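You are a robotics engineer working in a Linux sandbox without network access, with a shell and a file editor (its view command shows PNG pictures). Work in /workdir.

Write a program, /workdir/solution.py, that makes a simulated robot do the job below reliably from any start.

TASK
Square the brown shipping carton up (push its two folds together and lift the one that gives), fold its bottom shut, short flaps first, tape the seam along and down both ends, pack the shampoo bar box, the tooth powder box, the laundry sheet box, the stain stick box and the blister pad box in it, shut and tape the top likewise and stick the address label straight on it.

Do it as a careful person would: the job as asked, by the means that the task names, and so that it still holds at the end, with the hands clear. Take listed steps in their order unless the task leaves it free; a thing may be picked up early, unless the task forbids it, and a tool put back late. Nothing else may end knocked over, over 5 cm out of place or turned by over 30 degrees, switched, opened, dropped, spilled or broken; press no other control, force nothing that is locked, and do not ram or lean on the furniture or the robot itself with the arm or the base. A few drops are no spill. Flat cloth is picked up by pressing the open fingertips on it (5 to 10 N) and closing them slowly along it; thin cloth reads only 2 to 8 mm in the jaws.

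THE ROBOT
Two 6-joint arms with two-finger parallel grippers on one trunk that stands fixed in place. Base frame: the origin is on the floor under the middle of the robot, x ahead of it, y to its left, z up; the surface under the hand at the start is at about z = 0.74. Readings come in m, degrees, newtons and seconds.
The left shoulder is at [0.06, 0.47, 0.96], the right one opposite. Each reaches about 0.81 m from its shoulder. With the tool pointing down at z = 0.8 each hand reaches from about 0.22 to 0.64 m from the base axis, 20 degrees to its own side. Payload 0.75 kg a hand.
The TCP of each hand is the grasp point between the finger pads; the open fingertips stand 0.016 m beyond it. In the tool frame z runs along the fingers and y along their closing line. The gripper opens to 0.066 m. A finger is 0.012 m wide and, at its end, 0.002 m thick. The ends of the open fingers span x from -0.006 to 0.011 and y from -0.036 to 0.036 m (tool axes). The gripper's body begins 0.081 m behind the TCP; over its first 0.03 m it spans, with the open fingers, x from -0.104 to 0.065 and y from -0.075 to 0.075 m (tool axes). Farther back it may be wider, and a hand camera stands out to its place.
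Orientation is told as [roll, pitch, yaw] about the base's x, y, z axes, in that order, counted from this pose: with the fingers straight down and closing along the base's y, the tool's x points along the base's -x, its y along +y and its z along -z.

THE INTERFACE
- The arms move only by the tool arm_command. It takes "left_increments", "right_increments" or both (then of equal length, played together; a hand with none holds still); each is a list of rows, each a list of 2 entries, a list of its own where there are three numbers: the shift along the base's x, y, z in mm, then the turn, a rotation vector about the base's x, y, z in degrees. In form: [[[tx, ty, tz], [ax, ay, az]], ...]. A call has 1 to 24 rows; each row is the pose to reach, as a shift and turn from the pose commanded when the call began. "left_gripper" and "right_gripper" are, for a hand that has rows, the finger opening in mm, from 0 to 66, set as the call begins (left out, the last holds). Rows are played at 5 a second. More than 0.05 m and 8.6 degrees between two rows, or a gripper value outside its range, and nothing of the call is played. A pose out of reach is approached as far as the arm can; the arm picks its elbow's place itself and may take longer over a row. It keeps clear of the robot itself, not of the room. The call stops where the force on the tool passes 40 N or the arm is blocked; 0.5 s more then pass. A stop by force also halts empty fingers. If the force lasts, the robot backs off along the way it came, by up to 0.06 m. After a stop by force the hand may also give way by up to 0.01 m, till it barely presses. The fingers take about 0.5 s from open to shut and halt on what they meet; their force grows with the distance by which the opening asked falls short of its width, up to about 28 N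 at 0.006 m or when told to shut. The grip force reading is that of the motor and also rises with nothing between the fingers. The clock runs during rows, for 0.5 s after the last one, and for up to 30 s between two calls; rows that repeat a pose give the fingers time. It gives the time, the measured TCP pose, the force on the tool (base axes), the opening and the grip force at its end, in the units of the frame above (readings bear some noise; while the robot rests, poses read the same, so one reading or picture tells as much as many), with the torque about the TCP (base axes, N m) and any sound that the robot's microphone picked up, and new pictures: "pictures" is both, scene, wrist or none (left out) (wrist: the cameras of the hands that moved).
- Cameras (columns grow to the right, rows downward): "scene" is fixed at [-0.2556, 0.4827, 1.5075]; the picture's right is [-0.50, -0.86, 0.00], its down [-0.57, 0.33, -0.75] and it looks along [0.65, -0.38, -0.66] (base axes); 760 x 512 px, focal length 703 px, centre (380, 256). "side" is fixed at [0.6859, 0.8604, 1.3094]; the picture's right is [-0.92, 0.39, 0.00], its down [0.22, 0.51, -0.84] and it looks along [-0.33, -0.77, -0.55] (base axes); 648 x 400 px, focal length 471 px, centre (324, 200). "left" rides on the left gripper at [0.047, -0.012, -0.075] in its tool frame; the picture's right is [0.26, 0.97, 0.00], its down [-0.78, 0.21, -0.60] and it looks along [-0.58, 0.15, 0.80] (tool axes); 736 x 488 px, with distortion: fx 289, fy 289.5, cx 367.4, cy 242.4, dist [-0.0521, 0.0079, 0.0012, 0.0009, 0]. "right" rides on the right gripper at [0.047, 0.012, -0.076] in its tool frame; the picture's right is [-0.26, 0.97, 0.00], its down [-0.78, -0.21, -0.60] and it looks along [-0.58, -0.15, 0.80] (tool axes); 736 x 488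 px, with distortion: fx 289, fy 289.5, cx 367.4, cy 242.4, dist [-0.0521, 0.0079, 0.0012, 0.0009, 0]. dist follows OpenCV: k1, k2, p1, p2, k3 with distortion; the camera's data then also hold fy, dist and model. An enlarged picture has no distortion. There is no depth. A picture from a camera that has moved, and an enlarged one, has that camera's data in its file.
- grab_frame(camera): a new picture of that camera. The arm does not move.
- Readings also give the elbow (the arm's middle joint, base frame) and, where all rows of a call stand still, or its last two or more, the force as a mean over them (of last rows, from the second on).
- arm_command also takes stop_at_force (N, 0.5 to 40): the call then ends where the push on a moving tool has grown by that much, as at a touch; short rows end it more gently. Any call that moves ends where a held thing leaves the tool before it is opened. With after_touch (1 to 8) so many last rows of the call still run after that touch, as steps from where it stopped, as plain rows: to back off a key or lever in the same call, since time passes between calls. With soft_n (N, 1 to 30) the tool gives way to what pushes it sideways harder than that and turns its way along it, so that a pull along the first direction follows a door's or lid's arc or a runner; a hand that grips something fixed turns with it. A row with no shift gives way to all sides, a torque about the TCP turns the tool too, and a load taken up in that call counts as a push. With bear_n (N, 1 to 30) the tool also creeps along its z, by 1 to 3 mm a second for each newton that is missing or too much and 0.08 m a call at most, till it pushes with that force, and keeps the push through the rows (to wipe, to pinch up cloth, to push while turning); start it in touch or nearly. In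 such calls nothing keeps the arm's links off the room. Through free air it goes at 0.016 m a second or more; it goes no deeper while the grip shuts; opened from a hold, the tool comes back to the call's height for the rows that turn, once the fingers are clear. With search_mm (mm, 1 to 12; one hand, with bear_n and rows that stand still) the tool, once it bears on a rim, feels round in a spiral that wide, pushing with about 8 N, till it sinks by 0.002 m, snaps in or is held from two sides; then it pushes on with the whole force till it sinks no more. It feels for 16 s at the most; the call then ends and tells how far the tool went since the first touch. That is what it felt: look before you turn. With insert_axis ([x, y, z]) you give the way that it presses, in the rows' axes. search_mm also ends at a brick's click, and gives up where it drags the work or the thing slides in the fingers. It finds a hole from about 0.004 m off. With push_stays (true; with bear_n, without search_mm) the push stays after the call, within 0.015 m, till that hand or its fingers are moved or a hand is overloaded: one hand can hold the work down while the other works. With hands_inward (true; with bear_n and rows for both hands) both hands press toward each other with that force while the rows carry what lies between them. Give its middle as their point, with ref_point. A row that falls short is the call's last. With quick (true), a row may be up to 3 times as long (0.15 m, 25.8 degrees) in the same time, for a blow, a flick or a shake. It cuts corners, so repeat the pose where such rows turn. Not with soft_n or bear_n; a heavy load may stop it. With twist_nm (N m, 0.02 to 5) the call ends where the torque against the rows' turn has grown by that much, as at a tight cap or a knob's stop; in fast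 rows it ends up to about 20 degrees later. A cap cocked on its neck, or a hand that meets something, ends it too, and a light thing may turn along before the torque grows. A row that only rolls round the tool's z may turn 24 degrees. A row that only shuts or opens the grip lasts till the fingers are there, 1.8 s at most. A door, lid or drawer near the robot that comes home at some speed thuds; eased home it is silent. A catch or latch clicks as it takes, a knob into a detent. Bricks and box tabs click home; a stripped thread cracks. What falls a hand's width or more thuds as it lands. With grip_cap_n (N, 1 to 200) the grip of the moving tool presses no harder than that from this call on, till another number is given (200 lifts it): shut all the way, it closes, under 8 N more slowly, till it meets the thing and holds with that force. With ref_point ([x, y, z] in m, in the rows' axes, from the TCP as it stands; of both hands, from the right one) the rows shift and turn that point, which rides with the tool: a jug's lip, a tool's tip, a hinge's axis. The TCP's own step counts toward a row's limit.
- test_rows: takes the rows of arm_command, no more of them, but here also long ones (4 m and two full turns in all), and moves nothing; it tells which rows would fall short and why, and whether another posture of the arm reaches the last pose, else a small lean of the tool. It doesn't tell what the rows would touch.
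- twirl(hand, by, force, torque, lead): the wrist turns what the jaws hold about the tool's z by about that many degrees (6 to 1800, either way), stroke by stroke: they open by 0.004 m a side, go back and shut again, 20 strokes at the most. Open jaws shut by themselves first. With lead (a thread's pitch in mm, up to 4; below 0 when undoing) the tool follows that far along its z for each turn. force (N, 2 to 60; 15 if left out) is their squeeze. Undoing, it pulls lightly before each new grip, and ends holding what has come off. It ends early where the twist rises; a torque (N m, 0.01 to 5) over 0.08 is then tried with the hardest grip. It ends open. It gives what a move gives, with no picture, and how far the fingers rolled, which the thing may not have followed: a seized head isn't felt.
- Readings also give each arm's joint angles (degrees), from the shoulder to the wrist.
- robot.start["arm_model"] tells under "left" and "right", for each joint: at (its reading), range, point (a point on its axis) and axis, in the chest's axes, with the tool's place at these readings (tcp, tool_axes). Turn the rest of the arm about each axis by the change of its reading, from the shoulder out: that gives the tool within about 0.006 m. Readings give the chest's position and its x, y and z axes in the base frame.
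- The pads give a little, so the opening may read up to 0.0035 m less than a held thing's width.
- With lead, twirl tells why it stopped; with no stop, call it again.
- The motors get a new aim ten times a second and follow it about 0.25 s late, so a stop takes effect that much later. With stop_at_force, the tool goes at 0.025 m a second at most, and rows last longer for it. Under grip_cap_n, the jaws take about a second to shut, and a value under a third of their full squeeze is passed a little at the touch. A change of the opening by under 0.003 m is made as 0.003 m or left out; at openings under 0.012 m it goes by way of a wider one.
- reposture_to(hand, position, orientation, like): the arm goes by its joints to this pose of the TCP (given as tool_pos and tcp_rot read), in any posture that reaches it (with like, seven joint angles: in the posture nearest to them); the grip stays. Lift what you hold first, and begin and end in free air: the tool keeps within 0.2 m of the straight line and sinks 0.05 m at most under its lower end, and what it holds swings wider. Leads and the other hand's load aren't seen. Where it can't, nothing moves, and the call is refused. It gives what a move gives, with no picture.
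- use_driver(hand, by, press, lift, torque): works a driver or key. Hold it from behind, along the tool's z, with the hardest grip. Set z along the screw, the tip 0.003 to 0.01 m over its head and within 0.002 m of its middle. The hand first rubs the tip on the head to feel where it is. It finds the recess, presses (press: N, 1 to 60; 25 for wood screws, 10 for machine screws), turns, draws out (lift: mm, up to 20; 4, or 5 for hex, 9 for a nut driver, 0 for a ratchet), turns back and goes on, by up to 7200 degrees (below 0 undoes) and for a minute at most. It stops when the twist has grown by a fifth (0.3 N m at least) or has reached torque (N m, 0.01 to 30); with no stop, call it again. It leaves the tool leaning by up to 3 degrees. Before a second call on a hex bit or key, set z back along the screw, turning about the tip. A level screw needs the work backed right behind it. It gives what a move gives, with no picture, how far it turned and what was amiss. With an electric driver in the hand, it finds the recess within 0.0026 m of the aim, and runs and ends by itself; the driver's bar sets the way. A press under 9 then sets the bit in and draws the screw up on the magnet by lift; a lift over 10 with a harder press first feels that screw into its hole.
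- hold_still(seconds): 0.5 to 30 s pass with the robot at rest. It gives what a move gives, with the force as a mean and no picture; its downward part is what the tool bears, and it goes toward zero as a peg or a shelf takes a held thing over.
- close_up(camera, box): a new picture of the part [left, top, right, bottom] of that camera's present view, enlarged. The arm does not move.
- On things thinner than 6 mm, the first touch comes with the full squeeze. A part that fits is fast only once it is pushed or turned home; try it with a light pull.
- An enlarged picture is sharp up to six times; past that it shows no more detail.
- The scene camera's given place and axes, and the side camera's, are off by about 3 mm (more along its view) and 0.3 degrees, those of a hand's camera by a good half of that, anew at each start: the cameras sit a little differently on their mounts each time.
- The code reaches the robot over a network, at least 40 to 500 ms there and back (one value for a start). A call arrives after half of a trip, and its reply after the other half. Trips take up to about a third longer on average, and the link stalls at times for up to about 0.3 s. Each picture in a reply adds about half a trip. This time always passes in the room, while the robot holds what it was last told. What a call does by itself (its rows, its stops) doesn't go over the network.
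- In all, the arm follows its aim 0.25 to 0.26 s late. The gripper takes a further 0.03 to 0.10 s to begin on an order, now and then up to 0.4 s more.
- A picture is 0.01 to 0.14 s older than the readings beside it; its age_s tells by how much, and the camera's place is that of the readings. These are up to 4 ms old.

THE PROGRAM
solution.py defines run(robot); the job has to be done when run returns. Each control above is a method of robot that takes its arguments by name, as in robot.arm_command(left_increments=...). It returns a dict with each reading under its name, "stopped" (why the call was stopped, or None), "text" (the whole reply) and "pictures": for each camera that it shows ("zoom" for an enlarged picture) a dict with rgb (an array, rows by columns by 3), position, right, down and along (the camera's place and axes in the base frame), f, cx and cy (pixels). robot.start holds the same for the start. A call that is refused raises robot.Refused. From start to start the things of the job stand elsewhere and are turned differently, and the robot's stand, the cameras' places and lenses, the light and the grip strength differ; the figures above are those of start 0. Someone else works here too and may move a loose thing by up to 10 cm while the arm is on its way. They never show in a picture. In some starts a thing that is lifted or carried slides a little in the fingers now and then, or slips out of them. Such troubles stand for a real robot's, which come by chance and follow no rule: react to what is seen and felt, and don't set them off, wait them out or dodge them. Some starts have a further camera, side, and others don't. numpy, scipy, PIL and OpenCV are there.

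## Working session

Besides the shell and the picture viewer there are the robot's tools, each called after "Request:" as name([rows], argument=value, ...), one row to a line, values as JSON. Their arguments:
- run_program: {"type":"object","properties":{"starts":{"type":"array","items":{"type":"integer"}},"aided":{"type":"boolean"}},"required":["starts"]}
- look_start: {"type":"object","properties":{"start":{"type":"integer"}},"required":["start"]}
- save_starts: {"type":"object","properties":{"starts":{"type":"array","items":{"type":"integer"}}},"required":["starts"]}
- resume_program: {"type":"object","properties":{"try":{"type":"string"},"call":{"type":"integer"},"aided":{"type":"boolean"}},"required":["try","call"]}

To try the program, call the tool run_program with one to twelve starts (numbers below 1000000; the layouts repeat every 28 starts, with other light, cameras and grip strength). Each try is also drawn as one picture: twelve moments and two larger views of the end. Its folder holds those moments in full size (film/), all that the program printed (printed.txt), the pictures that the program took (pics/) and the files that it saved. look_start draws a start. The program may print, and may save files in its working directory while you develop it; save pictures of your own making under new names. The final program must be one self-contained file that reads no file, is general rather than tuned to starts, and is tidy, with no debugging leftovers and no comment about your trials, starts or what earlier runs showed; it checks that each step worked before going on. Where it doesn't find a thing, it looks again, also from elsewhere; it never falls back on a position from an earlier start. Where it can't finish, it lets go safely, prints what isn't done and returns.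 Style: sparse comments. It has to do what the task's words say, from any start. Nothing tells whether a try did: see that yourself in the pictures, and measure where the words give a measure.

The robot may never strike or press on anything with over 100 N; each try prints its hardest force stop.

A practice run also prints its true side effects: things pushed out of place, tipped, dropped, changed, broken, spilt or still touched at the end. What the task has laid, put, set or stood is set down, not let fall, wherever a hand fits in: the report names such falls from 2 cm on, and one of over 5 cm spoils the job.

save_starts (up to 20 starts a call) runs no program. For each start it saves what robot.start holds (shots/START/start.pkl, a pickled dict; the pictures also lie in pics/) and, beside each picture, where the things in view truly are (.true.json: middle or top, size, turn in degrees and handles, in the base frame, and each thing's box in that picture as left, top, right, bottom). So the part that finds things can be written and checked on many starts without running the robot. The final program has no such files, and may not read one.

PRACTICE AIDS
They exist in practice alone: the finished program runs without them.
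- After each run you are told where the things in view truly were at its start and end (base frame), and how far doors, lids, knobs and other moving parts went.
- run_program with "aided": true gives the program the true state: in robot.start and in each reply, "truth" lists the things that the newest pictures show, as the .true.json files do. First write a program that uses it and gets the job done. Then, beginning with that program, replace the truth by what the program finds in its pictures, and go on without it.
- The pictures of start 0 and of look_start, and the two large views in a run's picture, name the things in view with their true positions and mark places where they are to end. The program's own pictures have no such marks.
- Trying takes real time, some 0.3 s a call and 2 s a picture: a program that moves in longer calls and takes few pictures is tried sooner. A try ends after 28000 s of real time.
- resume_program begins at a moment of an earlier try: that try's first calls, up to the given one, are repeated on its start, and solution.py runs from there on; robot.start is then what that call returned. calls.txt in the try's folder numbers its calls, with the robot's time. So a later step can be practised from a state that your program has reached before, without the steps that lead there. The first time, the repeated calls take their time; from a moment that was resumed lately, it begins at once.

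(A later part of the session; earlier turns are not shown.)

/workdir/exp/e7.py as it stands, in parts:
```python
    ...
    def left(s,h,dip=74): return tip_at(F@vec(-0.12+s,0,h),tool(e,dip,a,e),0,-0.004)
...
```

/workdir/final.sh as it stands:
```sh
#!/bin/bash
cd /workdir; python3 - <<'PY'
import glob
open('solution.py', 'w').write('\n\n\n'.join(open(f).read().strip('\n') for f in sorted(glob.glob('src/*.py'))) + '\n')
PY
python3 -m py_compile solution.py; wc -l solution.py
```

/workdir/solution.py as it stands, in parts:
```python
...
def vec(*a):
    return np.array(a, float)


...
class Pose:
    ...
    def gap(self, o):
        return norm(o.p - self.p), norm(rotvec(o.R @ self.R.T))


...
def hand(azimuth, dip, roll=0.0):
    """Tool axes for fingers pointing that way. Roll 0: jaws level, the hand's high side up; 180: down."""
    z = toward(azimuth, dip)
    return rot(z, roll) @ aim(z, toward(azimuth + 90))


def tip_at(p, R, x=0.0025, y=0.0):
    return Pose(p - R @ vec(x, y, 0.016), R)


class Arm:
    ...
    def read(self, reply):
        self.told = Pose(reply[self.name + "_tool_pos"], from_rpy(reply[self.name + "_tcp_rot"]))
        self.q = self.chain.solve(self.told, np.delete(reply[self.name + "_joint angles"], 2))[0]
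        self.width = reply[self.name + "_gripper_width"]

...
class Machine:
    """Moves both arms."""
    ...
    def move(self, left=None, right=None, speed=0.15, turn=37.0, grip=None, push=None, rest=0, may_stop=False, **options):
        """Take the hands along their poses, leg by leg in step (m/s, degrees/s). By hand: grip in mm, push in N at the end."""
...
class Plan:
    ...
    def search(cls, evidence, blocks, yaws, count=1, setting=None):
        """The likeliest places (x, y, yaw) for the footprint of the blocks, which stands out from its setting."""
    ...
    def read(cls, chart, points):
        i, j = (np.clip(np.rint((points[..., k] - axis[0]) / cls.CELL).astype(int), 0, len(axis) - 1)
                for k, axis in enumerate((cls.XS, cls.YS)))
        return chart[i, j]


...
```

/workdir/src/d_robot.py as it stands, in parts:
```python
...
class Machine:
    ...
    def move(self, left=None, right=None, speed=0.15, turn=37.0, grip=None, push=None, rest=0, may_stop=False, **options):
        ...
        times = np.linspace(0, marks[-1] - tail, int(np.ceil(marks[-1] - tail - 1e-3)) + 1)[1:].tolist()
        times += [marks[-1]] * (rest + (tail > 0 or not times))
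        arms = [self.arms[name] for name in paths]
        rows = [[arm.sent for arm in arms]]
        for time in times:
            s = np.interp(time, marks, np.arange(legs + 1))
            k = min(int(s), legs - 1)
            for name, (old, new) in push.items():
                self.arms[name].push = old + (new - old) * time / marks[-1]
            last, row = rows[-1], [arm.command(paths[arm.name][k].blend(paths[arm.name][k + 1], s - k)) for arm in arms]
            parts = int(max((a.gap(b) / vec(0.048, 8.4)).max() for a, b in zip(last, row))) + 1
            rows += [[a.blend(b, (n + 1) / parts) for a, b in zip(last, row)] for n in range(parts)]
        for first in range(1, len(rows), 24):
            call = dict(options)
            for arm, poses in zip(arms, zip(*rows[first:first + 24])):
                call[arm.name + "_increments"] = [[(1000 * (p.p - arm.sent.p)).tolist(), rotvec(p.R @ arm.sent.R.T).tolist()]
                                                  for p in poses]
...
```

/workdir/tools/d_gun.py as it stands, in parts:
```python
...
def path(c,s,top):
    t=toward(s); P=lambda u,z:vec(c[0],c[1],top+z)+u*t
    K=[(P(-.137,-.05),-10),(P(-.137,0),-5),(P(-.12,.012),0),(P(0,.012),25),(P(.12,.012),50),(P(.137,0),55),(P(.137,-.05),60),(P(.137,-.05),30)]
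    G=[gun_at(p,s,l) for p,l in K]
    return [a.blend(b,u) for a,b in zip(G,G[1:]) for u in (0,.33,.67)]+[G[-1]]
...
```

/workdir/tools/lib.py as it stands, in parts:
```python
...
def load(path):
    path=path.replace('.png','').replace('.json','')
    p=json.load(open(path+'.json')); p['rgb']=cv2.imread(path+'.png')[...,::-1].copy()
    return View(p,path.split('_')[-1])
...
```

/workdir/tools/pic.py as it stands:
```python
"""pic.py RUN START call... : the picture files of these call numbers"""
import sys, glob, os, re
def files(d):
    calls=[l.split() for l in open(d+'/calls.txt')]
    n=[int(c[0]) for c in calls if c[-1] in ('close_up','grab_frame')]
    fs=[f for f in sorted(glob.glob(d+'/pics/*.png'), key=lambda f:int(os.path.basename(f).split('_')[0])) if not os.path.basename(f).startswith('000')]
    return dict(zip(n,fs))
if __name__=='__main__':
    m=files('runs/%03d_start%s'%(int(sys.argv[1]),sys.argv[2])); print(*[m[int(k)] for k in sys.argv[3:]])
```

```bash
cd /workdir && sed -n 38,48p solution.py; sed -n 129,184p solution.py; python - <<'E'
import sys; sys.path.insert(0,'/workdir/tools')
from pic import files
d='/workdir/runs/088_start594065'
m=files(d); k=[c for c,f in m.items() if f.endswith('/653_zoom.png')][0]
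L=open(d+'/calls.txt').read().splitlines()
for l in L[k-3:k+12]: print(l, m.get(int(l.split()[0]),'').split('/')[-1])
E
ls shots | head -40 | tr '\n' ' '
```

```text
def rot(axis, degrees):
    return from_rotvec(unit(axis) * degrees)


def rotvec(R):
    return Rotation.from_matrix(R).as_rotvec(degrees=True)


def from_rotvec(v):
    return cv2.Rodrigues(np.radians(np.array(v, float)))[0]

class Chain:
    """One arm's kinematics, taken from the robot's own description."""

    def __init__(self, model, chest):
        keep = [0, 1, 3, 4, 5, 6]
        self.at = np.array(model["at"])[keep]
        self.range = np.array(model["range"])[keep]
        self.point = np.array(model["point"])[keep] + chest
        self.axis = np.array([unit(a) for a in np.array(model["axis"])[keep]])
        self.tool = Pose(np.array(model["tcp"]) + chest, Rotation.from_matrix(np.array(model["tool_axes"]).T).as_matrix())
        self.shoulder, elbow, wrist = self.point[1], self.point[2], self.point[4]
        self.upper, self.fore, self.hand = norm(elbow - self.shoulder), norm(wrist - elbow), norm(self.tool.p - wrist)
        self.side = self.axis[0][2]
        self.crank = np.degrees(np.arccos((elbow - self.shoulder)[2] / self.upper))
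        self.crank *= np.sign(np.dot(elbow - self.shoulder, toward(self.side * self.at[0])))
        self.crank -= self.at[1]

    def solve(self, pose, near=None):
        """Joint angles for a tool pose and their margin to the limits (degrees; below 0: out of reach)."""
        w = pose.p - self.hand * pose.R[:, 2] - self.shoulder
        azimuth, d = heading(w), norm(w)
        c = (d * d - self.upper ** 2 - self.fore ** 2) / (2 * self.upper * self.fore)
        bend = np.degrees(np.arccos(np.clip(c, -1, 0.99)))
        lean = np.degrees(np.arctan2(np.hypot(w[0], w[1]), w[2]))
        lean -= np.degrees(np.arctan2(self.fore * np.sin(np.radians(bend)), self.upper + self.fore * np.cos(np.radians(bend))))
        local = (rot(Z, azimuth) @ rot(Y, lean + bend)).T @ pose.R
        b = np.degrees(np.arccos(np.clip(local[2, 2], -1, 1)))
        a = heading(local[:, 2])
        if near is not None and b < 1.5:
            a, b = self.side * near[3], b * np.cos(np.radians(a - self.side * near[3]))
        best = None
        for roll, pitch in ((a, b), (wrap(a + 180), -b)):
            spin = heading(((rot(Z, roll) @ rot(Y, pitch)).T @ local)[:, 0])
            q = vec(self.side * azimuth, lean - self.crank, bend + self.crank, self.side * roll, pitch, self.side * spin)
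            if near is not None:
                q[[3, 5]] = near[[3, 5]] + wrap(q[[3, 5]] - near[[3, 5]])
            cost = -pitch if near is None else np.abs(q - near)[3:].sum()
            if best is None or cost < best[0]:
                best = cost, q
        q = best[1]
        margin = min((q - self.range[:, 0]).min(), (self.range[:, 1] - q).min(), (self.upper + self.fore - d) * 400)
        return q, margin

    def links(self, q):
        """A point and the axis of each joint, and the tool pose."""
        p, R, points, axes = vec(0, 0, 0), np.eye(3), [], []
        for k in range(6):
            points.append(p + R @ self.point[k])
            axes.append(R @ self.axis[k])
            R = R @ rot(self.axis[k], q[k] - self.at[k])
            p = points[k] - R @ self.point[k]
        return np.array(points), np.array(axes), Pose(p, R) @ self.tool

    def forward(self, q):
        return self.links(q)[2]

599 1095.9 s arm_command 
600 1099.7 s arm_command 
601 1100.1 s close_up 653_zoom.png
602 1100.6 s close_up 654_zoom.png
603 1101.1 s grab_frame 655_left.png
604 1101.7 s grab_frame 656_right.png
605 1105.1 s arm_command 
606 1105.5 s close_up 658_zoom.png
607 1106.0 s close_up 659_zoom.png
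608 1106.5 s grab_frame 660_right.png
609 1110.1 s arm_command 
610 1111.6 s arm_command 
611 1112.8 s arm_command 
612 1113.1 s grab_frame 664_right.png
613 1115.4 s arm_command 
0 1 10 11 115 12 13 14 144 15 16 17 173 18 19 2 20 202 21 22 23 231 24 25 26 260 27 28 289 3 318 347 376 4 405 434 463 492 5 521 
```

Request:
save_starts(starts=[594065])

```text
shots/594065: start.pkl, pics/000_scene.true.json, pics/000_right.true.json, pics/000_left.true.json, pics/000_side.true.json
```

```bash
cd /workdir && cat > tools/residue.py <<'E'
"""residue.py FILE: how often the push is not exactly 0 after a hand has left the seam"""
import sys, pickle, numpy as np, importlib.util
spec=importlib.util.spec_from_file_location('s',sys.argv[1]);s=importlib.util.module_from_spec(spec);spec.loader.exec_module(s)
start=pickle.load(open('shots/594065/start.pkl','rb'))
class R:
    def __init__(self): self.start=start
    def arm_command(self,**k): return {**start,'stopped':None,'text':''}
rng=np.random.default_rng(1);m=s.Machine(R());bad=[];N=400;gaps=0
for _ in range(N):
    m.left.push=np.zeros(3)
    pose=lambda: s.tip_at(s.vec(0.38,0.1,0.9)+rng.normal(size=3)*0.01,s.hand(-60+rng.normal()*10,75+rng.normal()*3))
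    m.move(pose(),push={'left':-14*s.Z},speed=0.03)
    m.move(pose(),push={'left':0})
    m.move([pose(),pose()])
    m.move(push={'left':-20*s.Z})
    gaps+=m.left.goal.gap(m.left.goal)[1]>0
    m.move(push={'left':0})
    if m.left.push.any(): bad.append(m.left.push[2])
print(len(bad),'of',N,set(bad),'nonzero self-gaps',gaps)
E
time python tools/residue.py solution.py
```

```text
4 of 400 {np.float64(3.552713678800501e-15)} nonzero self-gaps 385
real	0m17.574s
user	0m17.711s
sys	0m0.044s
```

```bash
cd /workdir && sed -i 's|self.arms\[name\].push = old + (new - old) \* time / marks\[-1\]|self.arms[name].push = old + (new - old) * (time / marks[-1])|' src/d_robot.py && ./final.sh && diff old/solution_088.py solution.py; python tools/residue.py solution.py; cp solution.py old/solution_089.py
python - <<'E'
import random,glob,re
used={int(re.search(r'start(\d+)',d).group(1)) for d in glob.glob('/workdir/runs/*start*')}|{int(d.split('/')[-1]) for d in glob.glob('/workdir/shots/*') if d.split('/')[-1].isdigit()}
last=[572910,850061,81922,491573,209472,462892,594065,469785,813687,852255,546936,470780]
print('layouts of the last batch',sorted(s%28 for s in last))
random.seed(2029);lay=[k for k in range(28) if k not in {s%28 for s in last}];random.shuffle(lay)
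out=[]
for k in lay[:12]:
    while True:
        s=random.randrange(1000,35000)*28+k
        if s not in used: out.append(s);break
print(out,[s%28 for s in out])
E
df -h /workdir | tail -1
```

```text
2267 solution.py
462c462
<                 self.arms[name].push = old + (new - old) * time / marks[-1]
---
>                 self.arms[name].push = old + (new - old) * (time / marks[-1])
0 of 400 set() nonzero self-gaps 385
layouts of the last batch [1, 2, 4, 5, 7, 9, 12, 16, 17, 19, 22, 24]
[942116, 441375, 495743, 84792, 967578, 210888, 941134, 366571, 385550, 88159, 465569, 63921] [0, 11, 3, 8, 10, 20, 26, 23, 18, 15, 13, 25]
/dev/vda        252G  9.8G   72G  13% /
```

Request:
run_program(starts=[942116,441375,495743,84792,967578,210888,941134,366571,385550,88159,465569,63921])

```text
start 942116: the program ran to its end; ended at 1306 s after 728 calls; force stops 0; side effects: none; picture: runs/090_start942116/film.png
truly, at the start (base frame, m): brown shipping carton middle [0.451, 0.082, 0.742], turned -99.0 degrees; shampoo bar box middle [0.273, 0.3, 0.757], turned -28.0 degrees; brown shipping carton inside top [0.407, 0.089, 0.828], turned -99.0 degrees; tooth powder box middle [0.384, 0.282, 0.758], turned -41.0 degrees; laundry sheet box middle [0.294, 0.47, 0.755], turned -89.0 degrees; stain stick box middle [0.493, 0.265, 0.756], turned -157.0 degrees; blister pad box middle [0.45, 0.438, 0.753], turned -33.0 degrees; address label middle [0.521, -0.453, 0.815], turned -78.0 degrees; brown shipping carton back bottom flap middle [0.333, -0.072, 0.752], turned to 0.0 degrees (shut 90.0, open 0.0); brown shipping carton back wall middle [0.426, -0.086, 0.752], turned to 178.0 degrees (shut 90.0, open 0.0); brown shipping carton right bottom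 flap middle [0.332, -0.107, 0.745], turned to -0.0 degrees (shut 90.0, open 0.0); brown shipping carton front bottom flap middle [0.359, 0.096, 0.742], turned to 0.0 degrees (shut 90.0, open 0.0); brown shipping carton left bottom flap middle [0.368, 0.13, 0.749], turned to 0.0 degrees (shut 90.0, open 0.0); brown shipping carton back top flap middle [0.519, -0.1, 0.752], turned to 0.0 degrees (shut 90.0, open 0.0); brown shipping carton left wall middle [0.457, 0.117, 0.749], turned to 2.0 degrees (shut 90.0, open 0.0); brown shipping carton front top flap middle [0.544, 0.068, 0.742], turned to 0.0 degrees (shut 90.0, open 0.0)
truly, at the end (base frame, m): brown shipping carton middle [0.471, 0.036, 0.792], turned -85.0 degrees; laundry sheet box middle [0.376, 0.024, 0.795], turned -62.0 degrees; address label middle [0.347, 0.028, 0.845], turned 5.0 degrees; brown shipping carton left top flap middle [0.377, 0.108, 0.839], turned to 89.9 degrees (shut 90.0, open 0.0); brown shipping carton right top flap middle [0.392, -0.049, 0.839], turned to 89.9 degrees (shut 90.0, open 0.0); brown shipping carton left wall middle [0.374, 0.151, 0.792], turned to 90.7 degrees (shut 90.0, open 0.0); brown shipping carton right wall middle [0.395, -0.092, 0.792], turned to 90.7 degrees (shut 90.0, open 0.0); brown shipping carton back top flap middle [0.341, 0.027, 0.843], turned to 90.2 degrees (shut 90.0, open 0.0); red tape gun middle [0.529, -0.288, 0.769], turned -4.0 degrees; brown shipping carton left bottom flap middle [0.377, 0.108, 0.745], turned to 89.7 degrees (shut 90.0, open 0.0); brown shipping carton front top flap middle [0.428, 0.032, 0.843], turned to 90.2 degrees (shut 90.0, open 0.0); brown shipping carton back wall middle [0.298, 0.023, 0.792], turned to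 89.3 degrees (shut 90.0, open 0.0); label feeder middle [0.547, -0.447, 0.777], turned -78.0 degrees; brown shipping carton back bottom flap middle [0.341, 0.027, 0.742], turned to 90.0 degrees (shut 90.0, open 0.0); brown shipping carton front bottom flap middle [0.428, 0.032, 0.742], turned to 90.0 degrees (shut 90.0, open 0.0)
truly, parts that move: brown shipping carton back bottom flap turns from 90 (shut) to 0 (open) degrees: 0 at the start, -9 to 90.3 on the way, 90 at the end; brown shipping carton back wall turns from 90 (shut) to 0 (open) degrees: 178 at the start, 45 to 178 on the way, 89.3 at the end; brown shipping carton right bottom flap turns from 90 (shut) to 0 (open) degrees: -0 at the start, -0 to 107.5 on the way, 89.7 at the end; brown shipping carton front bottom flap turns from 90 (shut) to 0 (open) degrees: 0 at the start, -4 to 90.3 on the way, 90 at the end; brown shipping carton left bottom flap turns from 90 (shut) to 0 (open) degrees: 0 at the start, 0 to 106.4 on the way, 89.7 at the end; brown shipping carton back top flap turns from 90 (shut) to 0 (open) degrees: 0 at the start, -1.3 to 90.3 on the way, 90.2 at the end; brown shipping carton left wall turns from 90 (shut) to 0 (open) degrees: 2 at the start, 2 to 135 on the way, 90.7 at the end; brown shipping carton front top flap turns from 90 (shut) to 0 (open) degrees: 0 at the start, 0 to 90.3 on the way, 90.2 at the end

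start 441375: the program ran to its end; ended at 1322 s after 691 calls; force stops 0; side effects: none; picture: runs/090_start441375/film.png
truly, at the start (base frame, m): brown shipping carton middle [0.503, 0.155, 0.742], turned -90.0 degrees; shampoo bar box middle [0.362, 0.343, 0.757], turned 88.0 degrees; brown shipping carton inside top [0.458, 0.155, 0.828], turned -90.0 degrees; tooth powder box middle [0.376, 0.525, 0.758], turned -56.0 degrees; laundry sheet box middle [0.483, 0.38, 0.755], turned -88.0 degrees; stain stick box middle [0.604, 0.411, 0.756], turned 93.0 degrees; blister pad box middle [0.733, 0.414, 0.753], turned -45.0 degrees; address label middle [0.613, -0.38, 0.815], turned -90.0 degrees; brown shipping carton back bottom flap middle [0.409, -0.015, 0.752], turned to 0.0 degrees (shut 90.0, open 0.0); brown shipping carton back wall middle [0.503, -0.015, 0.752], turned to 178.0 degrees (shut 90.0, open 0.0); brown shipping carton front bottom flap middle [0.409, 0.155, 0.742], turned to 0.0 degrees (shut 90.0, open 0.0); brown shipping carton left bottom flap middle [0.413, 0.19, 0.749], turned to 0.0 degrees (shut 90.0, open 0.0); brown shipping carton back top flap middle [0.597, -0.015, 0.752], turned to 0.0 degrees (shut 90.0, open 0.0); brown shipping carton left wall middle [0.503, 0.19, 0.749], turned to 2.0 degrees (shut 90.0, open 0.0); red tape gun middle [0.517, -0.241, 0.769], turned 10.0 degrees; brown shipping carton front top flap middle [0.597, 0.155, 0.742], turned to 0.0 degrees (shut 90.0, open 0.0)
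truly, at the end (base frame, m): brown shipping carton middle [0.463, 0.028, 0.792], turned -90.0 degrees; laundry sheet box middle [0.369, 0.022, 0.795], turned -68.0 degrees; address label middle [0.333, 0.031, 0.845], turned 1.0 degrees; brown shipping carton right top flap middle [0.376, -0.05, 0.839], turned to 89.9 degrees (shut 90.0, open 0.0); brown shipping carton right wall middle [0.376, -0.093, 0.792], turned to 90.0 degrees (shut 90.0, open 0.0); brown shipping carton left top flap middle [0.376, 0.107, 0.839], turned to 89.9 degrees (shut 90.0, open 0.0); brown shipping carton left wall middle [0.376, 0.15, 0.792], turned to 90.0 degrees (shut 90.0, open 0.0); brown shipping carton back top flap middle [0.332, 0.028, 0.843], turned to 90.2 degrees (shut 90.0, open 0.0); red tape gun middle [0.521, -0.244, 0.769], turned 8.0 degrees; brown shipping carton front top flap middle [0.42, 0.028, 0.843], turned to 90.2 degrees (shut 90.0, open 0.0); brown shipping carton back wall middle [0.289, 0.028, 0.792], turned to 90.0 degrees (shut 90.0, open 0.0); brown shipping carton back bottom flap middle [0.332, 0.028, 0.742], turned to 90.0 degrees (shut 90.0, open 0.0); brown shipping carton front bottom flap middle [0.42, 0.028, 0.742], turned to 90.0 degrees (shut 90.0, open 0.0); label feeder middle [0.639, -0.38, 0.777], turned -90.0 degrees
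truly, parts that move: brown shipping carton back bottom flap turns from 90 (shut) to 0 (open) degrees: 0 at the start, -10.6 to 90.3 on the way, 90 at the end; brown shipping carton back wall turns from 90 (shut) to 0 (open) degrees: 178 at the start, 45 to 178 on the way, 90 at the end; brown shipping carton front bottom flap turns from 90 (shut) to 0 (open) degrees: 0 at the start, -1.8 to 90.3 on the way, 90 at the end; brown shipping carton left bottom flap turns from 90 (shut) to 0 (open) degrees: 0 at the start, 0 to 106.3 on the way, 89.7 at the end; brown shipping carton back top flap turns from 90 (shut) to 0 (open) degrees: 0 at the start, 0 to 90.3 on the way, 90.2 at the end; brown shipping carton left wall turns from 90 (shut) to 0 (open) degrees: 2 at the start, 2 to 135 on the way, 90 at the end; brown shipping carton front top flap turns from 90 (shut) to 0 (open) degrees: 0 at the start, -1.4 to 90.3 on the way, 90.2 at the end; brown shipping carton left top flap turns from 90 (shut) to 0 (open) degrees: 0 at the start, 0 to 107.5 on the way, 89.9 at the end

start 495743: the program ran to its end; ended at 1293 s after 728 calls; force stops 0; side effects: none; picture: runs/090_start495743/film.png
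truly, at the start (base frame, m): brown shipping carton middle [0.453, 0.055, 0.742], turned -90.0 degrees; shampoo bar box middle [0.35, 0.233, 0.757], turned -109.0 degrees; brown shipping carton inside top [0.408, 0.055, 0.828], turned -90.0 degrees; tooth powder box middle [0.528, 0.409, 0.758], turned -146.0 degrees; laundry sheet box middle [0.355, 0.424, 0.755], turned -60.0 degrees; stain stick box middle [0.682, 0.288, 0.756], turned -68.0 degrees; blister pad box middle [0.678, 0.176, 0.753], turned -123.0 degrees; address label middle [0.563, -0.48, 0.815], turned -90.0 degrees; brown shipping carton back bottom flap middle [0.359, -0.115, 0.752], turned to 0.0 degrees (shut 90.0, open 0.0); brown shipping carton back wall middle [0.453, -0.115, 0.752], turned to 178.0 degrees (shut 90.0, open 0.0); brown shipping carton front bottom flap middle [0.359, 0.055, 0.742], turned to 0.0 degrees (shut 90.0, open 0.0); brown shipping carton left bottom flap middle [0.363, 0.09, 0.749], turned to 0.0 degrees (shut 90.0, open 0.0); brown shipping carton left wall middle [0.453, 0.09, 0.749], turned to 2.0 degrees (shut 90.0, open 0.0); brown shipping carton back top flap middle [0.547, -0.115, 0.752], turned to 0.0 degrees (shut 90.0, open 0.0); brown shipping carton front top flap middle [0.547, 0.055, 0.742], turned to 0.0 degrees (shut 90.0, open 0.0); brown shipping carton left top flap middle [0.543, 0.09, 0.749], turned to 0.0 degrees (shut 90.0, open 0.0)
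truly, at the end (base frame, m): brown shipping carton middle [0.464, 0.03, 0.792], turned -85.0 degrees; laundry sheet box middle [0.373, 0.018, 0.795], turned -63.0 degrees; address label middle [0.334, 0.021, 0.845], turned 6.0 degrees; brown shipping carton right top flap middle [0.385, -0.056, 0.839], turned to 89.9 degrees (shut 90.0, open 0.0); brown shipping carton left top flap middle [0.37, 0.101, 0.839], turned to 89.9 degrees (shut 90.0, open 0.0); brown shipping carton left wall middle [0.366, 0.144, 0.792], turned to 90.1 degrees (shut 90.0, open 0.0); brown shipping carton right wall middle [0.388, -0.099, 0.792], turned to 90.1 degrees (shut 90.0, open 0.0); red tape gun middle [0.468, -0.341, 0.769], turned 10.0 degrees; brown shipping carton back top flap middle [0.334, 0.019, 0.843], turned to 90.2 degrees (shut 90.0, open 0.0); brown shipping carton right bottom flap middle [0.385, -0.056, 0.745], turned to 89.7 degrees (shut 90.0, open 0.0); brown shipping carton front top flap middle [0.421, 0.026, 0.843], turned to 90.2 degrees (shut 90.0, open 0.0); brown shipping carton back wall middle [0.291, 0.015, 0.792], turned to 89.9 degrees (shut 90.0, open 0.0); brown shipping carton back bottom flap middle [0.334, 0.019, 0.742], turned to 90.0 degrees (shut 90.0, open 0.0); brown shipping carton front bottom flap middle [0.421, 0.026, 0.742], turned to 90.0 degrees (shut 90.0, open 0.0); label feeder middle [0.589, -0.48, 0.777], turned -90.0 degrees
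truly, parts that move: brown shipping carton back bottom flap turns from 90 (shut) to 0 (open) degrees: 0 at the start, -9.4 to 90.3 on the way, 90 at the end; brown shipping carton back wall turns from 90 (shut) to 0 (open) degrees: 178 at the start, 45 to 178 on the way, 89.9 at the end; brown shipping carton front bottom flap turns from 90 (shut) to 0 (open) degrees: 0 at the start, -2.1 to 90.3 on the way, 90 at the end; brown shipping carton left bottom flap turns from 90 (shut) to 0 (open) degrees: 0 at the start, 0 to 107.5 on the way, 89.8 at the end; brown shipping carton left wall turns from 90 (shut) to 0 (open) degrees: 2 at the start, 2 to 135 on the way, 90.1 at the end; brown shipping carton back top flap turns from 90 (shut) to 0 (open) degrees: 0 at the start, -0.8 to 90.3 on the way, 90.2 at the end; brown shipping carton front top flap turns from 90 (shut) to 0 (open) degrees: 0 at the start, 0 to 90.3 on the way, 90.2 at the end; brown shipping carton left top flap turns from 90 (shut) to 0 (open) degrees: 0 at the start, 0 to 107.8 on the way, 89.9 at the end

start 84792: the program ran to its end; ended at 1202 s after 715 calls; force stops 0; side effects: none; picture: runs/090_start84792/film.png
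truly, at the start (base frame, m): brown shipping carton middle [0.444, 0.15, 0.742], turned -113.0 degrees; shampoo bar box middle [0.274, 0.347, 0.757], turned -158.0 degrees; brown shipping carton inside top [0.403, 0.167, 0.828], turned -113.0 degrees; tooth powder box middle [0.365, 0.501, 0.758], turned 77.0 degrees; laundry sheet box middle [0.465, 0.393, 0.755], turned -105.0 degrees; stain stick box middle [0.631, 0.135, 0.756], turned -147.0 degrees; blister pad box middle [0.568, 0.437, 0.753], turned -170.0 degrees; address label middle [0.471, -0.408, 0.815], turned -109.0 degrees; brown shipping carton back bottom flap middle [0.291, 0.03, 0.752], turned to 0.0 degrees (shut 90.0, open 0.0); brown shipping carton right bottom flap middle [0.281, -0.004, 0.745], turned to -0.0 degrees (shut 90.0, open 0.0); brown shipping carton back wall middle [0.378, -0.007, 0.752], turned to 178.0 degrees (shut 90.0, open 0.0); brown shipping carton right wall middle [0.364, -0.039, 0.745], turned to 2.0 degrees (shut 90.0, open 0.0); brown shipping carton front bottom flap middle [0.357, 0.186, 0.742], turned to 0.0 degrees (shut 90.0, open 0.0); brown shipping carton back top flap middle [0.464, -0.043, 0.752], turned to 0.0 degrees (shut 90.0, open 0.0); brown shipping carton right top flap middle [0.447, -0.074, 0.745], turned to -0.0 degrees (shut 90.0, open 0.0); brown shipping carton left bottom flap middle [0.375, 0.217, 0.749], turned to 0.0 degrees (shut 90.0, open 0.0)
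truly, at the end (base frame, m): brown shipping carton middle [0.463, 0.027, 0.792], turned -87.0 degrees; shampoo bar box middle [0.341, 0.08, 0.764], turned 95.0 degrees; laundry sheet box middle [0.372, 0.028, 0.795], turned -64.0 degrees; address label middle [0.337, 0.021, 0.845], turned 3.0 degrees; brown shipping carton left top flap middle [0.371, 0.101, 0.839], turned to 90.0 degrees (shut 90.0, open 0.0); brown shipping carton right top flap middle [0.382, -0.056, 0.839], turned to 90.0 degrees (shut 90.0, open 0.0); brown shipping carton left wall middle [0.369, 0.145, 0.792], turned to 90.6 degrees (shut 90.0, open 0.0); brown shipping carton right wall middle [0.384, -0.099, 0.792], turned to 90.6 degrees (shut 90.0, open 0.0); red tape gun middle [0.476, -0.247, 0.769], turned -4.0 degrees; brown shipping carton back top flap middle [0.333, 0.021, 0.843], turned to 90.2 degrees (shut 90.0, open 0.0); label feeder middle [0.495, -0.417, 0.777], turned -109.0 degrees; brown shipping carton front top flap middle [0.42, 0.024, 0.843], turned to 90.2 degrees (shut 90.0, open 0.0); brown shipping carton back wall middle [0.29, 0.019, 0.792], turned to 89.4 degrees (shut 90.0, open 0.0); brown shipping carton back bottom flap middle [0.333, 0.021, 0.742], turned to 90.0 degrees (shut 90.0, open 0.0)
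truly, parts that move: brown shipping carton back bottom flap turns from 90 (shut) to 0 (open) degrees: 0 at the start, -9.4 to 90.3 on the way, 90 at the end; brown shipping carton right bottom flap turns from 90 (shut) to 0 (open) degrees: -0 at the start, -0 to 108.2 on the way, 89.7 at the end; brown shipping carton back wall turns from 90 (shut) to 0 (open) degrees: 178 at the start, 45 to 178 on the way, 89.4 at the end; brown shipping carton right wall turns from 90 (shut) to 0 (open) degrees: 2 at the start, 2 to 135 on the way, 90.6 at the end; brown shipping carton front bottom flap turns from 90 (shut) to 0 (open) degrees: 0 at the start, -2.2 to 90.3 on the way, 90 at the end; brown shipping carton back top flap turns from 90 (shut) to 0 (open) degrees: 0 at the start, -0.7 to 90.3 on the way, 90.2 at the end; brown shipping carton right top flap turns from 90 (shut) to 0 (open) degrees: -0 at the start, -0 to 107.6 on the way, 90 at the end; brown shipping carton left bottom flap turns from 90 (shut) to 0 (open) degrees: 0 at the start, 0 to 106.7 on the way, 89.9 at the end

start 967578: the program ran to its end; ended at 985 s after 681 calls; force stops 0; side effects: none; picture: runs/090_start967578/film.png
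truly, at the start (base frame, m): brown shipping carton middle [0.453, 0.205, 0.742], turned -91.0 degrees; shampoo bar box middle [0.412, 0.452, 0.757], turned 90.0 degrees; brown shipping carton inside top [0.409, 0.206, 0.828], turned -91.0 degrees; tooth powder box middle [0.312, 0.414, 0.758], turned 48.0 degrees; laundry sheet box middle [0.524, 0.569, 0.755], turned -46.0 degrees; stain stick box middle [0.647, 0.419, 0.756], turned -125.0 degrees; blister pad box middle [0.55, 0.436, 0.753], turned -83.0 degrees; address label middle [0.5, -0.352, 0.815], turned -122.0 degrees; brown shipping carton back bottom flap middle [0.357, 0.036, 0.752], turned to 0.0 degrees (shut 90.0, open 0.0); brown shipping carton back wall middle [0.451, 0.035, 0.752], turned to 178.0 degrees (shut 90.0, open 0.0); brown shipping carton front bottom flap middle [0.36, 0.206, 0.742], turned to 0.0 degrees (shut 90.0, open 0.0); brown shipping carton left bottom flap middle [0.364, 0.241, 0.749], turned to 0.0 degrees (shut 90.0, open 0.0); brown shipping carton left wall middle [0.454, 0.24, 0.749], turned to 2.0 degrees (shut 90.0, open 0.0); brown shipping carton back top flap middle [0.544, 0.033, 0.752], turned to 0.0 degrees (shut 90.0, open 0.0); red tape gun middle [0.491, -0.158, 0.769], turned 17.0 degrees; brown shipping carton left top flap middle [0.544, 0.238, 0.749], turned to 0.0 degrees (shut 90.0, open 0.0)
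truly, at the end (base frame, m): brown shipping carton middle [0.46, 0.05, 0.792], turned -88.0 degrees; laundry sheet box middle [0.369, 0.048, 0.795], turned -65.0 degrees; address label middle [0.334, 0.049, 0.845], turned 2.0 degrees; brown shipping carton right top flap middle [0.377, -0.03, 0.839], turned to 90.0 degrees (shut 90.0, open 0.0); brown shipping carton left top flap middle [0.37, 0.127, 0.839], turned to 90.0 degrees (shut 90.0, open 0.0); brown shipping carton right wall middle [0.378, -0.073, 0.792], turned to 91.2 degrees (shut 90.0, open 0.0); brown shipping carton left wall middle [0.369, 0.17, 0.792], turned to 91.2 degrees (shut 90.0, open 0.0); red tape gun middle [0.489, -0.161, 0.769], turned 17.0 degrees; brown shipping carton back top flap middle [0.33, 0.049, 0.843], turned to 90.2 degrees (shut 90.0, open 0.0); label feeder middle [0.522, -0.366, 0.777], turned -122.0 degrees; brown shipping carton front top flap middle [0.417, 0.048, 0.843], turned to 90.2 degrees (shut 90.0, open 0.0); brown shipping carton back wall middle [0.287, 0.047, 0.792], turned to 88.8 degrees (shut 90.0, open 0.0); brown shipping carton back bottom flap middle [0.33, 0.049, 0.742], turned to 90.0 degrees (shut 90.0, open 0.0); brown shipping carton front bottom flap middle [0.417, 0.048, 0.742], turned to 90.0 degrees (shut 90.0, open 0.0)
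truly, parts that move: brown shipping carton back bottom flap turns from 90 (shut) to 0 (open) degrees: 0 at the start, -8.3 to 90.3 on the way, 90 at the end; brown shipping carton back wall turns from 90 (shut) to 0 (open) degrees: 178 at the start, 45 to 178 on the way, 88.8 at the end; brown shipping carton front bottom flap turns from 90 (shut) to 0 (open) degrees: 0 at the start, -2.5 to 90.3 on the way, 90 at the end; brown shipping carton left bottom flap turns from 90 (shut) to 0 (open) degrees: 0 at the start, 0 to 107 on the way, 89.7 at the end; brown shipping carton left wall turns from 90 (shut) to 0 (open) degrees: 2 at the start, 2 to 135 on the way, 91.2 at the end; brown shipping carton back top flap turns from 90 (shut) to 0 (open) degrees: 0 at the start, -1 to 90.3 on the way, 90.2 at the end; brown shipping carton left top flap turns from 90 (shut) to 0 (open) degrees: 0 at the start, 0 to 107.9 on the way, 90 at the end; brown shipping carton front top flap turns from 90 (shut) to 0 (open) degrees: 0 at the start, -1 to 90.3 on the way, 90.2 at the end

start 210888: the program ran to its end; ended at 1111 s after 745 calls; force stops 0; side effects: none; picture: runs/090_start210888/film.png
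truly, at the start (base frame, m): brown shipping carton middle [0.445, 0.155, 0.742], turned -79.0 degrees; shampoo bar box middle [0.383, 0.395, 0.757], turned 177.0 degrees; brown shipping carton inside top [0.401, 0.146, 0.828], turned -79.0 degrees; tooth powder box middle [0.276, 0.374, 0.758], turned 128.0 degrees; laundry sheet box middle [0.403, 0.503, 0.755], turned 143.0 degrees; stain stick box middle [0.683, 0.212, 0.756], turned 96.0 degrees; blister pad box middle [0.617, 0.356, 0.753], turned -146.0 degrees; address label middle [0.39, -0.39, 0.815], turned -116.0 degrees; brown shipping carton back bottom flap middle [0.386, -0.031, 0.752], turned to 0.0 degrees (shut 90.0, open 0.0); brown shipping carton front bottom flap middle [0.353, 0.136, 0.742], turned to 0.0 degrees (shut 90.0, open 0.0); brown shipping carton right bottom flap middle [0.397, -0.064, 0.745], turned to -0.0 degrees (shut 90.0, open 0.0); brown shipping carton left bottom flap middle [0.35, 0.171, 0.749], turned to 0.0 degrees (shut 90.0, open 0.0); brown shipping carton back wall middle [0.478, -0.012, 0.752], turned to 178.0 degrees (shut 90.0, open 0.0); brown shipping carton right wall middle [0.485, -0.047, 0.745], turned to 2.0 degrees (shut 90.0, open 0.0); brown shipping carton left wall middle [0.438, 0.189, 0.749], turned to 2.0 degrees (shut 90.0, open 0.0); brown shipping carton back top flap middle [0.57, 0.007, 0.752], turned to 0.0 degrees (shut 90.0, open 0.0)
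truly, at the end (base frame, m): brown shipping carton middle [0.472, 0.015, 0.792], turned -89.0 degrees; laundry sheet box middle [0.375, 0.014, 0.795], turned 113.0 degrees; address label middle [0.343, 0.019, 0.845], turned 1.0 degrees; brown shipping carton right top flap middle [0.387, -0.062, 0.839], turned to 90.0 degrees (shut 90.0, open 0.0); brown shipping carton left top flap middle [0.382, 0.095, 0.839], turned to 90.0 degrees (shut 90.0, open 0.0); brown shipping carton right wall middle [0.386, -0.106, 0.792], turned to 91.9 degrees (shut 90.0, open 0.0); brown shipping carton left wall middle [0.383, 0.138, 0.792], turned to 91.9 degrees (shut 90.0, open 0.0); label feeder middle [0.414, -0.402, 0.777], turned -116.0 degrees; brown shipping carton back top flap middle [0.341, 0.019, 0.843], turned to 90.2 degrees (shut 90.0, open 0.0); brown shipping carton front top flap middle [0.429, 0.014, 0.843], turned to 90.2 degrees (shut 90.0, open 0.0); red tape gun middle [0.542, -0.234, 0.769], turned -7.0 degrees; brown shipping carton back wall middle [0.298, 0.018, 0.792], turned to 88.1 degrees (shut 90.0, open 0.0); brown shipping carton back bottom flap middle [0.341, 0.019, 0.742], turned to 90.0 degrees (shut 90.0, open 0.0)
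truly, parts that move: brown shipping carton back bottom flap turns from 90 (shut) to 0 (open) degrees: 0 at the start, -8.6 to 90.3 on the way, 90 at the end; brown shipping carton front bottom flap turns from 90 (shut) to 0 (open) degrees: 0 at the start, -1.6 to 90.3 on the way, 90 at the end; brown shipping carton right bottom flap turns from 90 (shut) to 0 (open) degrees: -0 at the start, -0 to 104.6 on the way, 89.7 at the end; brown shipping carton left bottom flap turns from 90 (shut) to 0 (open) degrees: 0 at the start, 0 to 110.7 on the way, 89.7 at the end; brown shipping carton back wall turns from 90 (shut) to 0 (open) degrees: 178 at the start, 45 to 178 on the way, 88.1 at the end; brown shipping carton right wall turns from 90 (shut) to 0 (open) degrees: 2 at the start, 2 to 135 on the way, 91.9 at the end; brown shipping carton left wall turns from 90 (shut) to 0 (open) degrees: 2 at the start, 2 to 135 on the way, 91.9 at the end; brown shipping carton back top flap turns from 90 (shut) to 0 (open) degrees: 0 at the start, -0.9 to 90.3 on the way, 90.2 at the end

start 941134: the program ran to its end; ended at 1091 s after 697 calls; force stops 0; side effects: none; picture: runs/090_start941134/film.png
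truly, at the start (base frame, m): brown shipping carton middle [0.423, 0.145, 0.742], turned -96.0 degrees; shampoo bar box middle [0.499, 0.537, 0.757], turned -27.0 degrees; brown shipping carton inside top [0.379, 0.15, 0.828], turned -96.0 degrees; tooth powder box middle [0.386, 0.497, 0.758], turned 83.0 degrees; laundry sheet box middle [0.302, 0.346, 0.755], turned -26.0 degrees; stain stick box middle [0.45, 0.38, 0.756], turned -91.0 degrees; blister pad box middle [0.564, 0.408, 0.753], turned 50.0 degrees; address label middle [0.647, -0.303, 0.815], turned -75.0 degrees; brown shipping carton back bottom flap middle [0.312, -0.014, 0.752], turned to 0.0 degrees (shut 90.0, open 0.0); brown shipping carton back wall middle [0.406, -0.024, 0.752], turned to 178.0 degrees (shut 90.0, open 0.0); brown shipping carton front bottom flap middle [0.33, 0.155, 0.742], turned to 0.0 degrees (shut 90.0, open 0.0); brown shipping carton left bottom flap middle [0.337, 0.189, 0.749], turned to 0.0 degrees (shut 90.0, open 0.0); brown shipping carton left wall middle [0.427, 0.18, 0.749], turned to 2.0 degrees (shut 90.0, open 0.0); brown shipping carton back top flap middle [0.499, -0.033, 0.752], turned to 0.0 degrees (shut 90.0, open 0.0); brown shipping carton front top flap middle [0.516, 0.136, 0.742], turned to 0.0 degrees (shut 90.0, open 0.0); brown shipping carton left top flap middle [0.516, 0.171, 0.749], turned to 0.0 degrees (shut 90.0, open 0.0)
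truly, at the end (base frame, m): brown shipping carton middle [0.468, 0.042, 0.792], turned -86.0 degrees; laundry sheet box middle [0.376, 0.033, 0.795], turned 116.0 degrees; address label middle [0.339, 0.036, 0.845], turned 3.0 degrees; red tape gun middle [0.39, -0.225, 0.769], turned 10.0 degrees; brown shipping carton right top flap middle [0.386, -0.042, 0.839], turned to 89.9 degrees (shut 90.0, open 0.0); brown shipping carton right wall middle [0.388, -0.085, 0.792], turned to 90.0 degrees (shut 90.0, open 0.0); brown shipping carton left top flap middle [0.376, 0.115, 0.839], turned to 89.9 degrees (shut 90.0, open 0.0); brown shipping carton left wall middle [0.373, 0.158, 0.792], turned to 90.0 degrees (shut 90.0, open 0.0); brown shipping carton back top flap middle [0.337, 0.034, 0.843], turned to 90.2 degrees (shut 90.0, open 0.0); brown shipping carton front top flap middle [0.424, 0.039, 0.843], turned to 90.2 degrees (shut 90.0, open 0.0); brown shipping carton back wall middle [0.294, 0.031, 0.792], turned to 90.0 degrees (shut 90.0, open 0.0); brown shipping carton back bottom flap middle [0.337, 0.034, 0.742], turned to 90.0 degrees (shut 90.0, open 0.0); brown shipping carton front bottom flap middle [0.424, 0.039, 0.742], turned to 90.0 degrees (shut 90.0, open 0.0); label feeder middle [0.672, -0.296, 0.777], turned -75.0 degrees
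truly, parts that move: brown shipping carton back bottom flap turns from 90 (shut) to 0 (open) degrees: 0 at the start, -9.7 to 90.3 on the way, 90 at the end; brown shipping carton back wall turns from 90 (shut) to 0 (open) degrees: 178 at the start, 45 to 178 on the way, 90 at the end; brown shipping carton front bottom flap turns from 90 (shut) to 0 (open) degrees: 0 at the start, -1.5 to 90.3 on the way, 90 at the end; brown shipping carton left bottom flap turns from 90 (shut) to 0 (open) degrees: 0 at the start, 0 to 105.8 on the way, 89.7 at the end; brown shipping carton left wall turns from 90 (shut) to 0 (open) degrees: 2 at the start, 2 to 135 on the way, 90 at the end; brown shipping carton back top flap turns from 90 (shut) to 0 (open) degrees: 0 at the start, -1.2 to 90.3 on the way, 90.2 at the end; brown shipping carton front top flap turns from 90 (shut) to 0 (open) degrees: 0 at the start, -0.7 to 90.3 on the way, 90.2 at the end; brown shipping carton left top flap turns from 90 (shut) to 0 (open) degrees: 0 at the start, 0 to 106.4 on the way, 89.9 at the end

start 366571: the program ran to its end; ended at 1230 s after 722 calls; force stops 0; side effects: none; picture: runs/090_start366571/film.png
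truly, at the start (base frame, m): brown shipping carton middle [0.492, 0.143, 0.742], turned -91.0 degrees; shampoo bar box middle [0.3, 0.195, 0.757], turned -110.0 degrees; brown shipping carton inside top [0.448, 0.144, 0.828], turned -91.0 degrees; tooth powder box middle [0.34, 0.46, 0.758], turned -67.0 degrees; laundry sheet box middle [0.441, 0.515, 0.755], turned 105.0 degrees; stain stick box middle [0.641, 0.31, 0.756], turned 14.0 degrees; blister pad box middle [0.385, 0.315, 0.753], turned 166.0 degrees; address label middle [0.431, -0.468, 0.815], turned -82.0 degrees; brown shipping carton left bottom flap middle [0.403, 0.18, 0.749], turned to 0.0 degrees (shut 90.0, open 0.0); brown shipping carton left wall middle [0.493, 0.178, 0.749], turned to 2.0 degrees (shut 90.0, open 0.0); brown shipping carton front bottom flap middle [0.398, 0.145, 0.742], turned to 0.0 degrees (shut 90.0, open 0.0); brown shipping carton back bottom flap middle [0.395, -0.025, 0.752], turned to 0.0 degrees (shut 90.0, open 0.0); brown shipping carton right bottom flap middle [0.398, -0.06, 0.745], turned to -0.0 degrees (shut 90.0, open 0.0); brown shipping carton left top flap middle [0.583, 0.176, 0.749], turned to 0.0 degrees (shut 90.0, open 0.0); brown shipping carton back wall middle [0.488, -0.027, 0.752], turned to 178.0 degrees (shut 90.0, open 0.0); brown shipping carton right wall middle [0.488, -0.062, 0.745], turned to 2.0 degrees (shut 90.0, open 0.0)
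truly, at the end (base frame, m): brown shipping carton middle [0.47, 0.032, 0.792], turned -85.0 degrees; shampoo bar box middle [0.343, 0.071, 0.764], turned -84.0 degrees; laundry sheet box middle [0.373, 0.022, 0.795], turned 119.0 degrees; address label middle [0.341, 0.028, 0.845], turned 6.0 degrees; brown shipping carton left top flap middle [0.375, 0.106, 0.839], turned to 90.0 degrees (shut 90.0, open 0.0); brown shipping carton right top flap middle [0.392, -0.051, 0.839], turned to 90.0 degrees (shut 90.0, open 0.0); brown shipping carton left wall middle [0.372, 0.149, 0.792], turned to 92.0 degrees (shut 90.0, open 0.0); brown shipping carton right wall middle [0.394, -0.094, 0.792], turned to 92.0 degrees (shut 90.0, open 0.0); red tape gun middle [0.436, -0.286, 0.769], turned -4.0 degrees; brown shipping carton back top flap middle [0.34, 0.027, 0.843], turned to 90.2 degrees (shut 90.0, open 0.0); brown shipping carton front top flap middle [0.427, 0.028, 0.843], turned to 90.2 degrees (shut 90.0, open 0.0); label feeder middle [0.458, -0.464, 0.777], turned -82.0 degrees; brown shipping carton back wall middle [0.297, 0.023, 0.792], turned to 88.0 degrees (shut 90.0, open 0.0)
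truly, parts that move: brown shipping carton left bottom flap turns from 90 (shut) to 0 (open) degrees: 0 at the start, 0 to 109.3 on the way, 89.7 at the end; brown shipping carton left wall turns from 90 (shut) to 0 (open) degrees: 2 at the start, 2 to 135 on the way, 92 at the end; brown shipping carton front bottom flap turns from 90 (shut) to 0 (open) degrees: 0 at the start, -1.5 to 90.3 on the way, 90 at the end; brown shipping carton back bottom flap turns from 90 (shut) to 0 (open) degrees: 0 at the start, -8.4 to 90.3 on the way, 90 at the end; brown shipping carton right bottom flap turns from 90 (shut) to 0 (open) degrees: -0 at the start, -0 to 108.7 on the way, 89.7 at the end; brown shipping carton left top flap turns from 90 (shut) to 0 (open) degrees: 0 at the start, 0 to 107.8 on the way, 90 at the end; brown shipping carton back wall turns from 90 (shut) to 0 (open) degrees: 178 at the start, 45 to 178 on the way, 88 at the end; brown shipping carton right wall turns from 90 (shut) to 0 (open) degrees: 2 at the start, 2 to 135 on the way, 92 at the end

start 385550: the program ran to its end; ended at 1086 s after 671 calls; force stops 0; side effects: none; picture: runs/090_start385550/film.png
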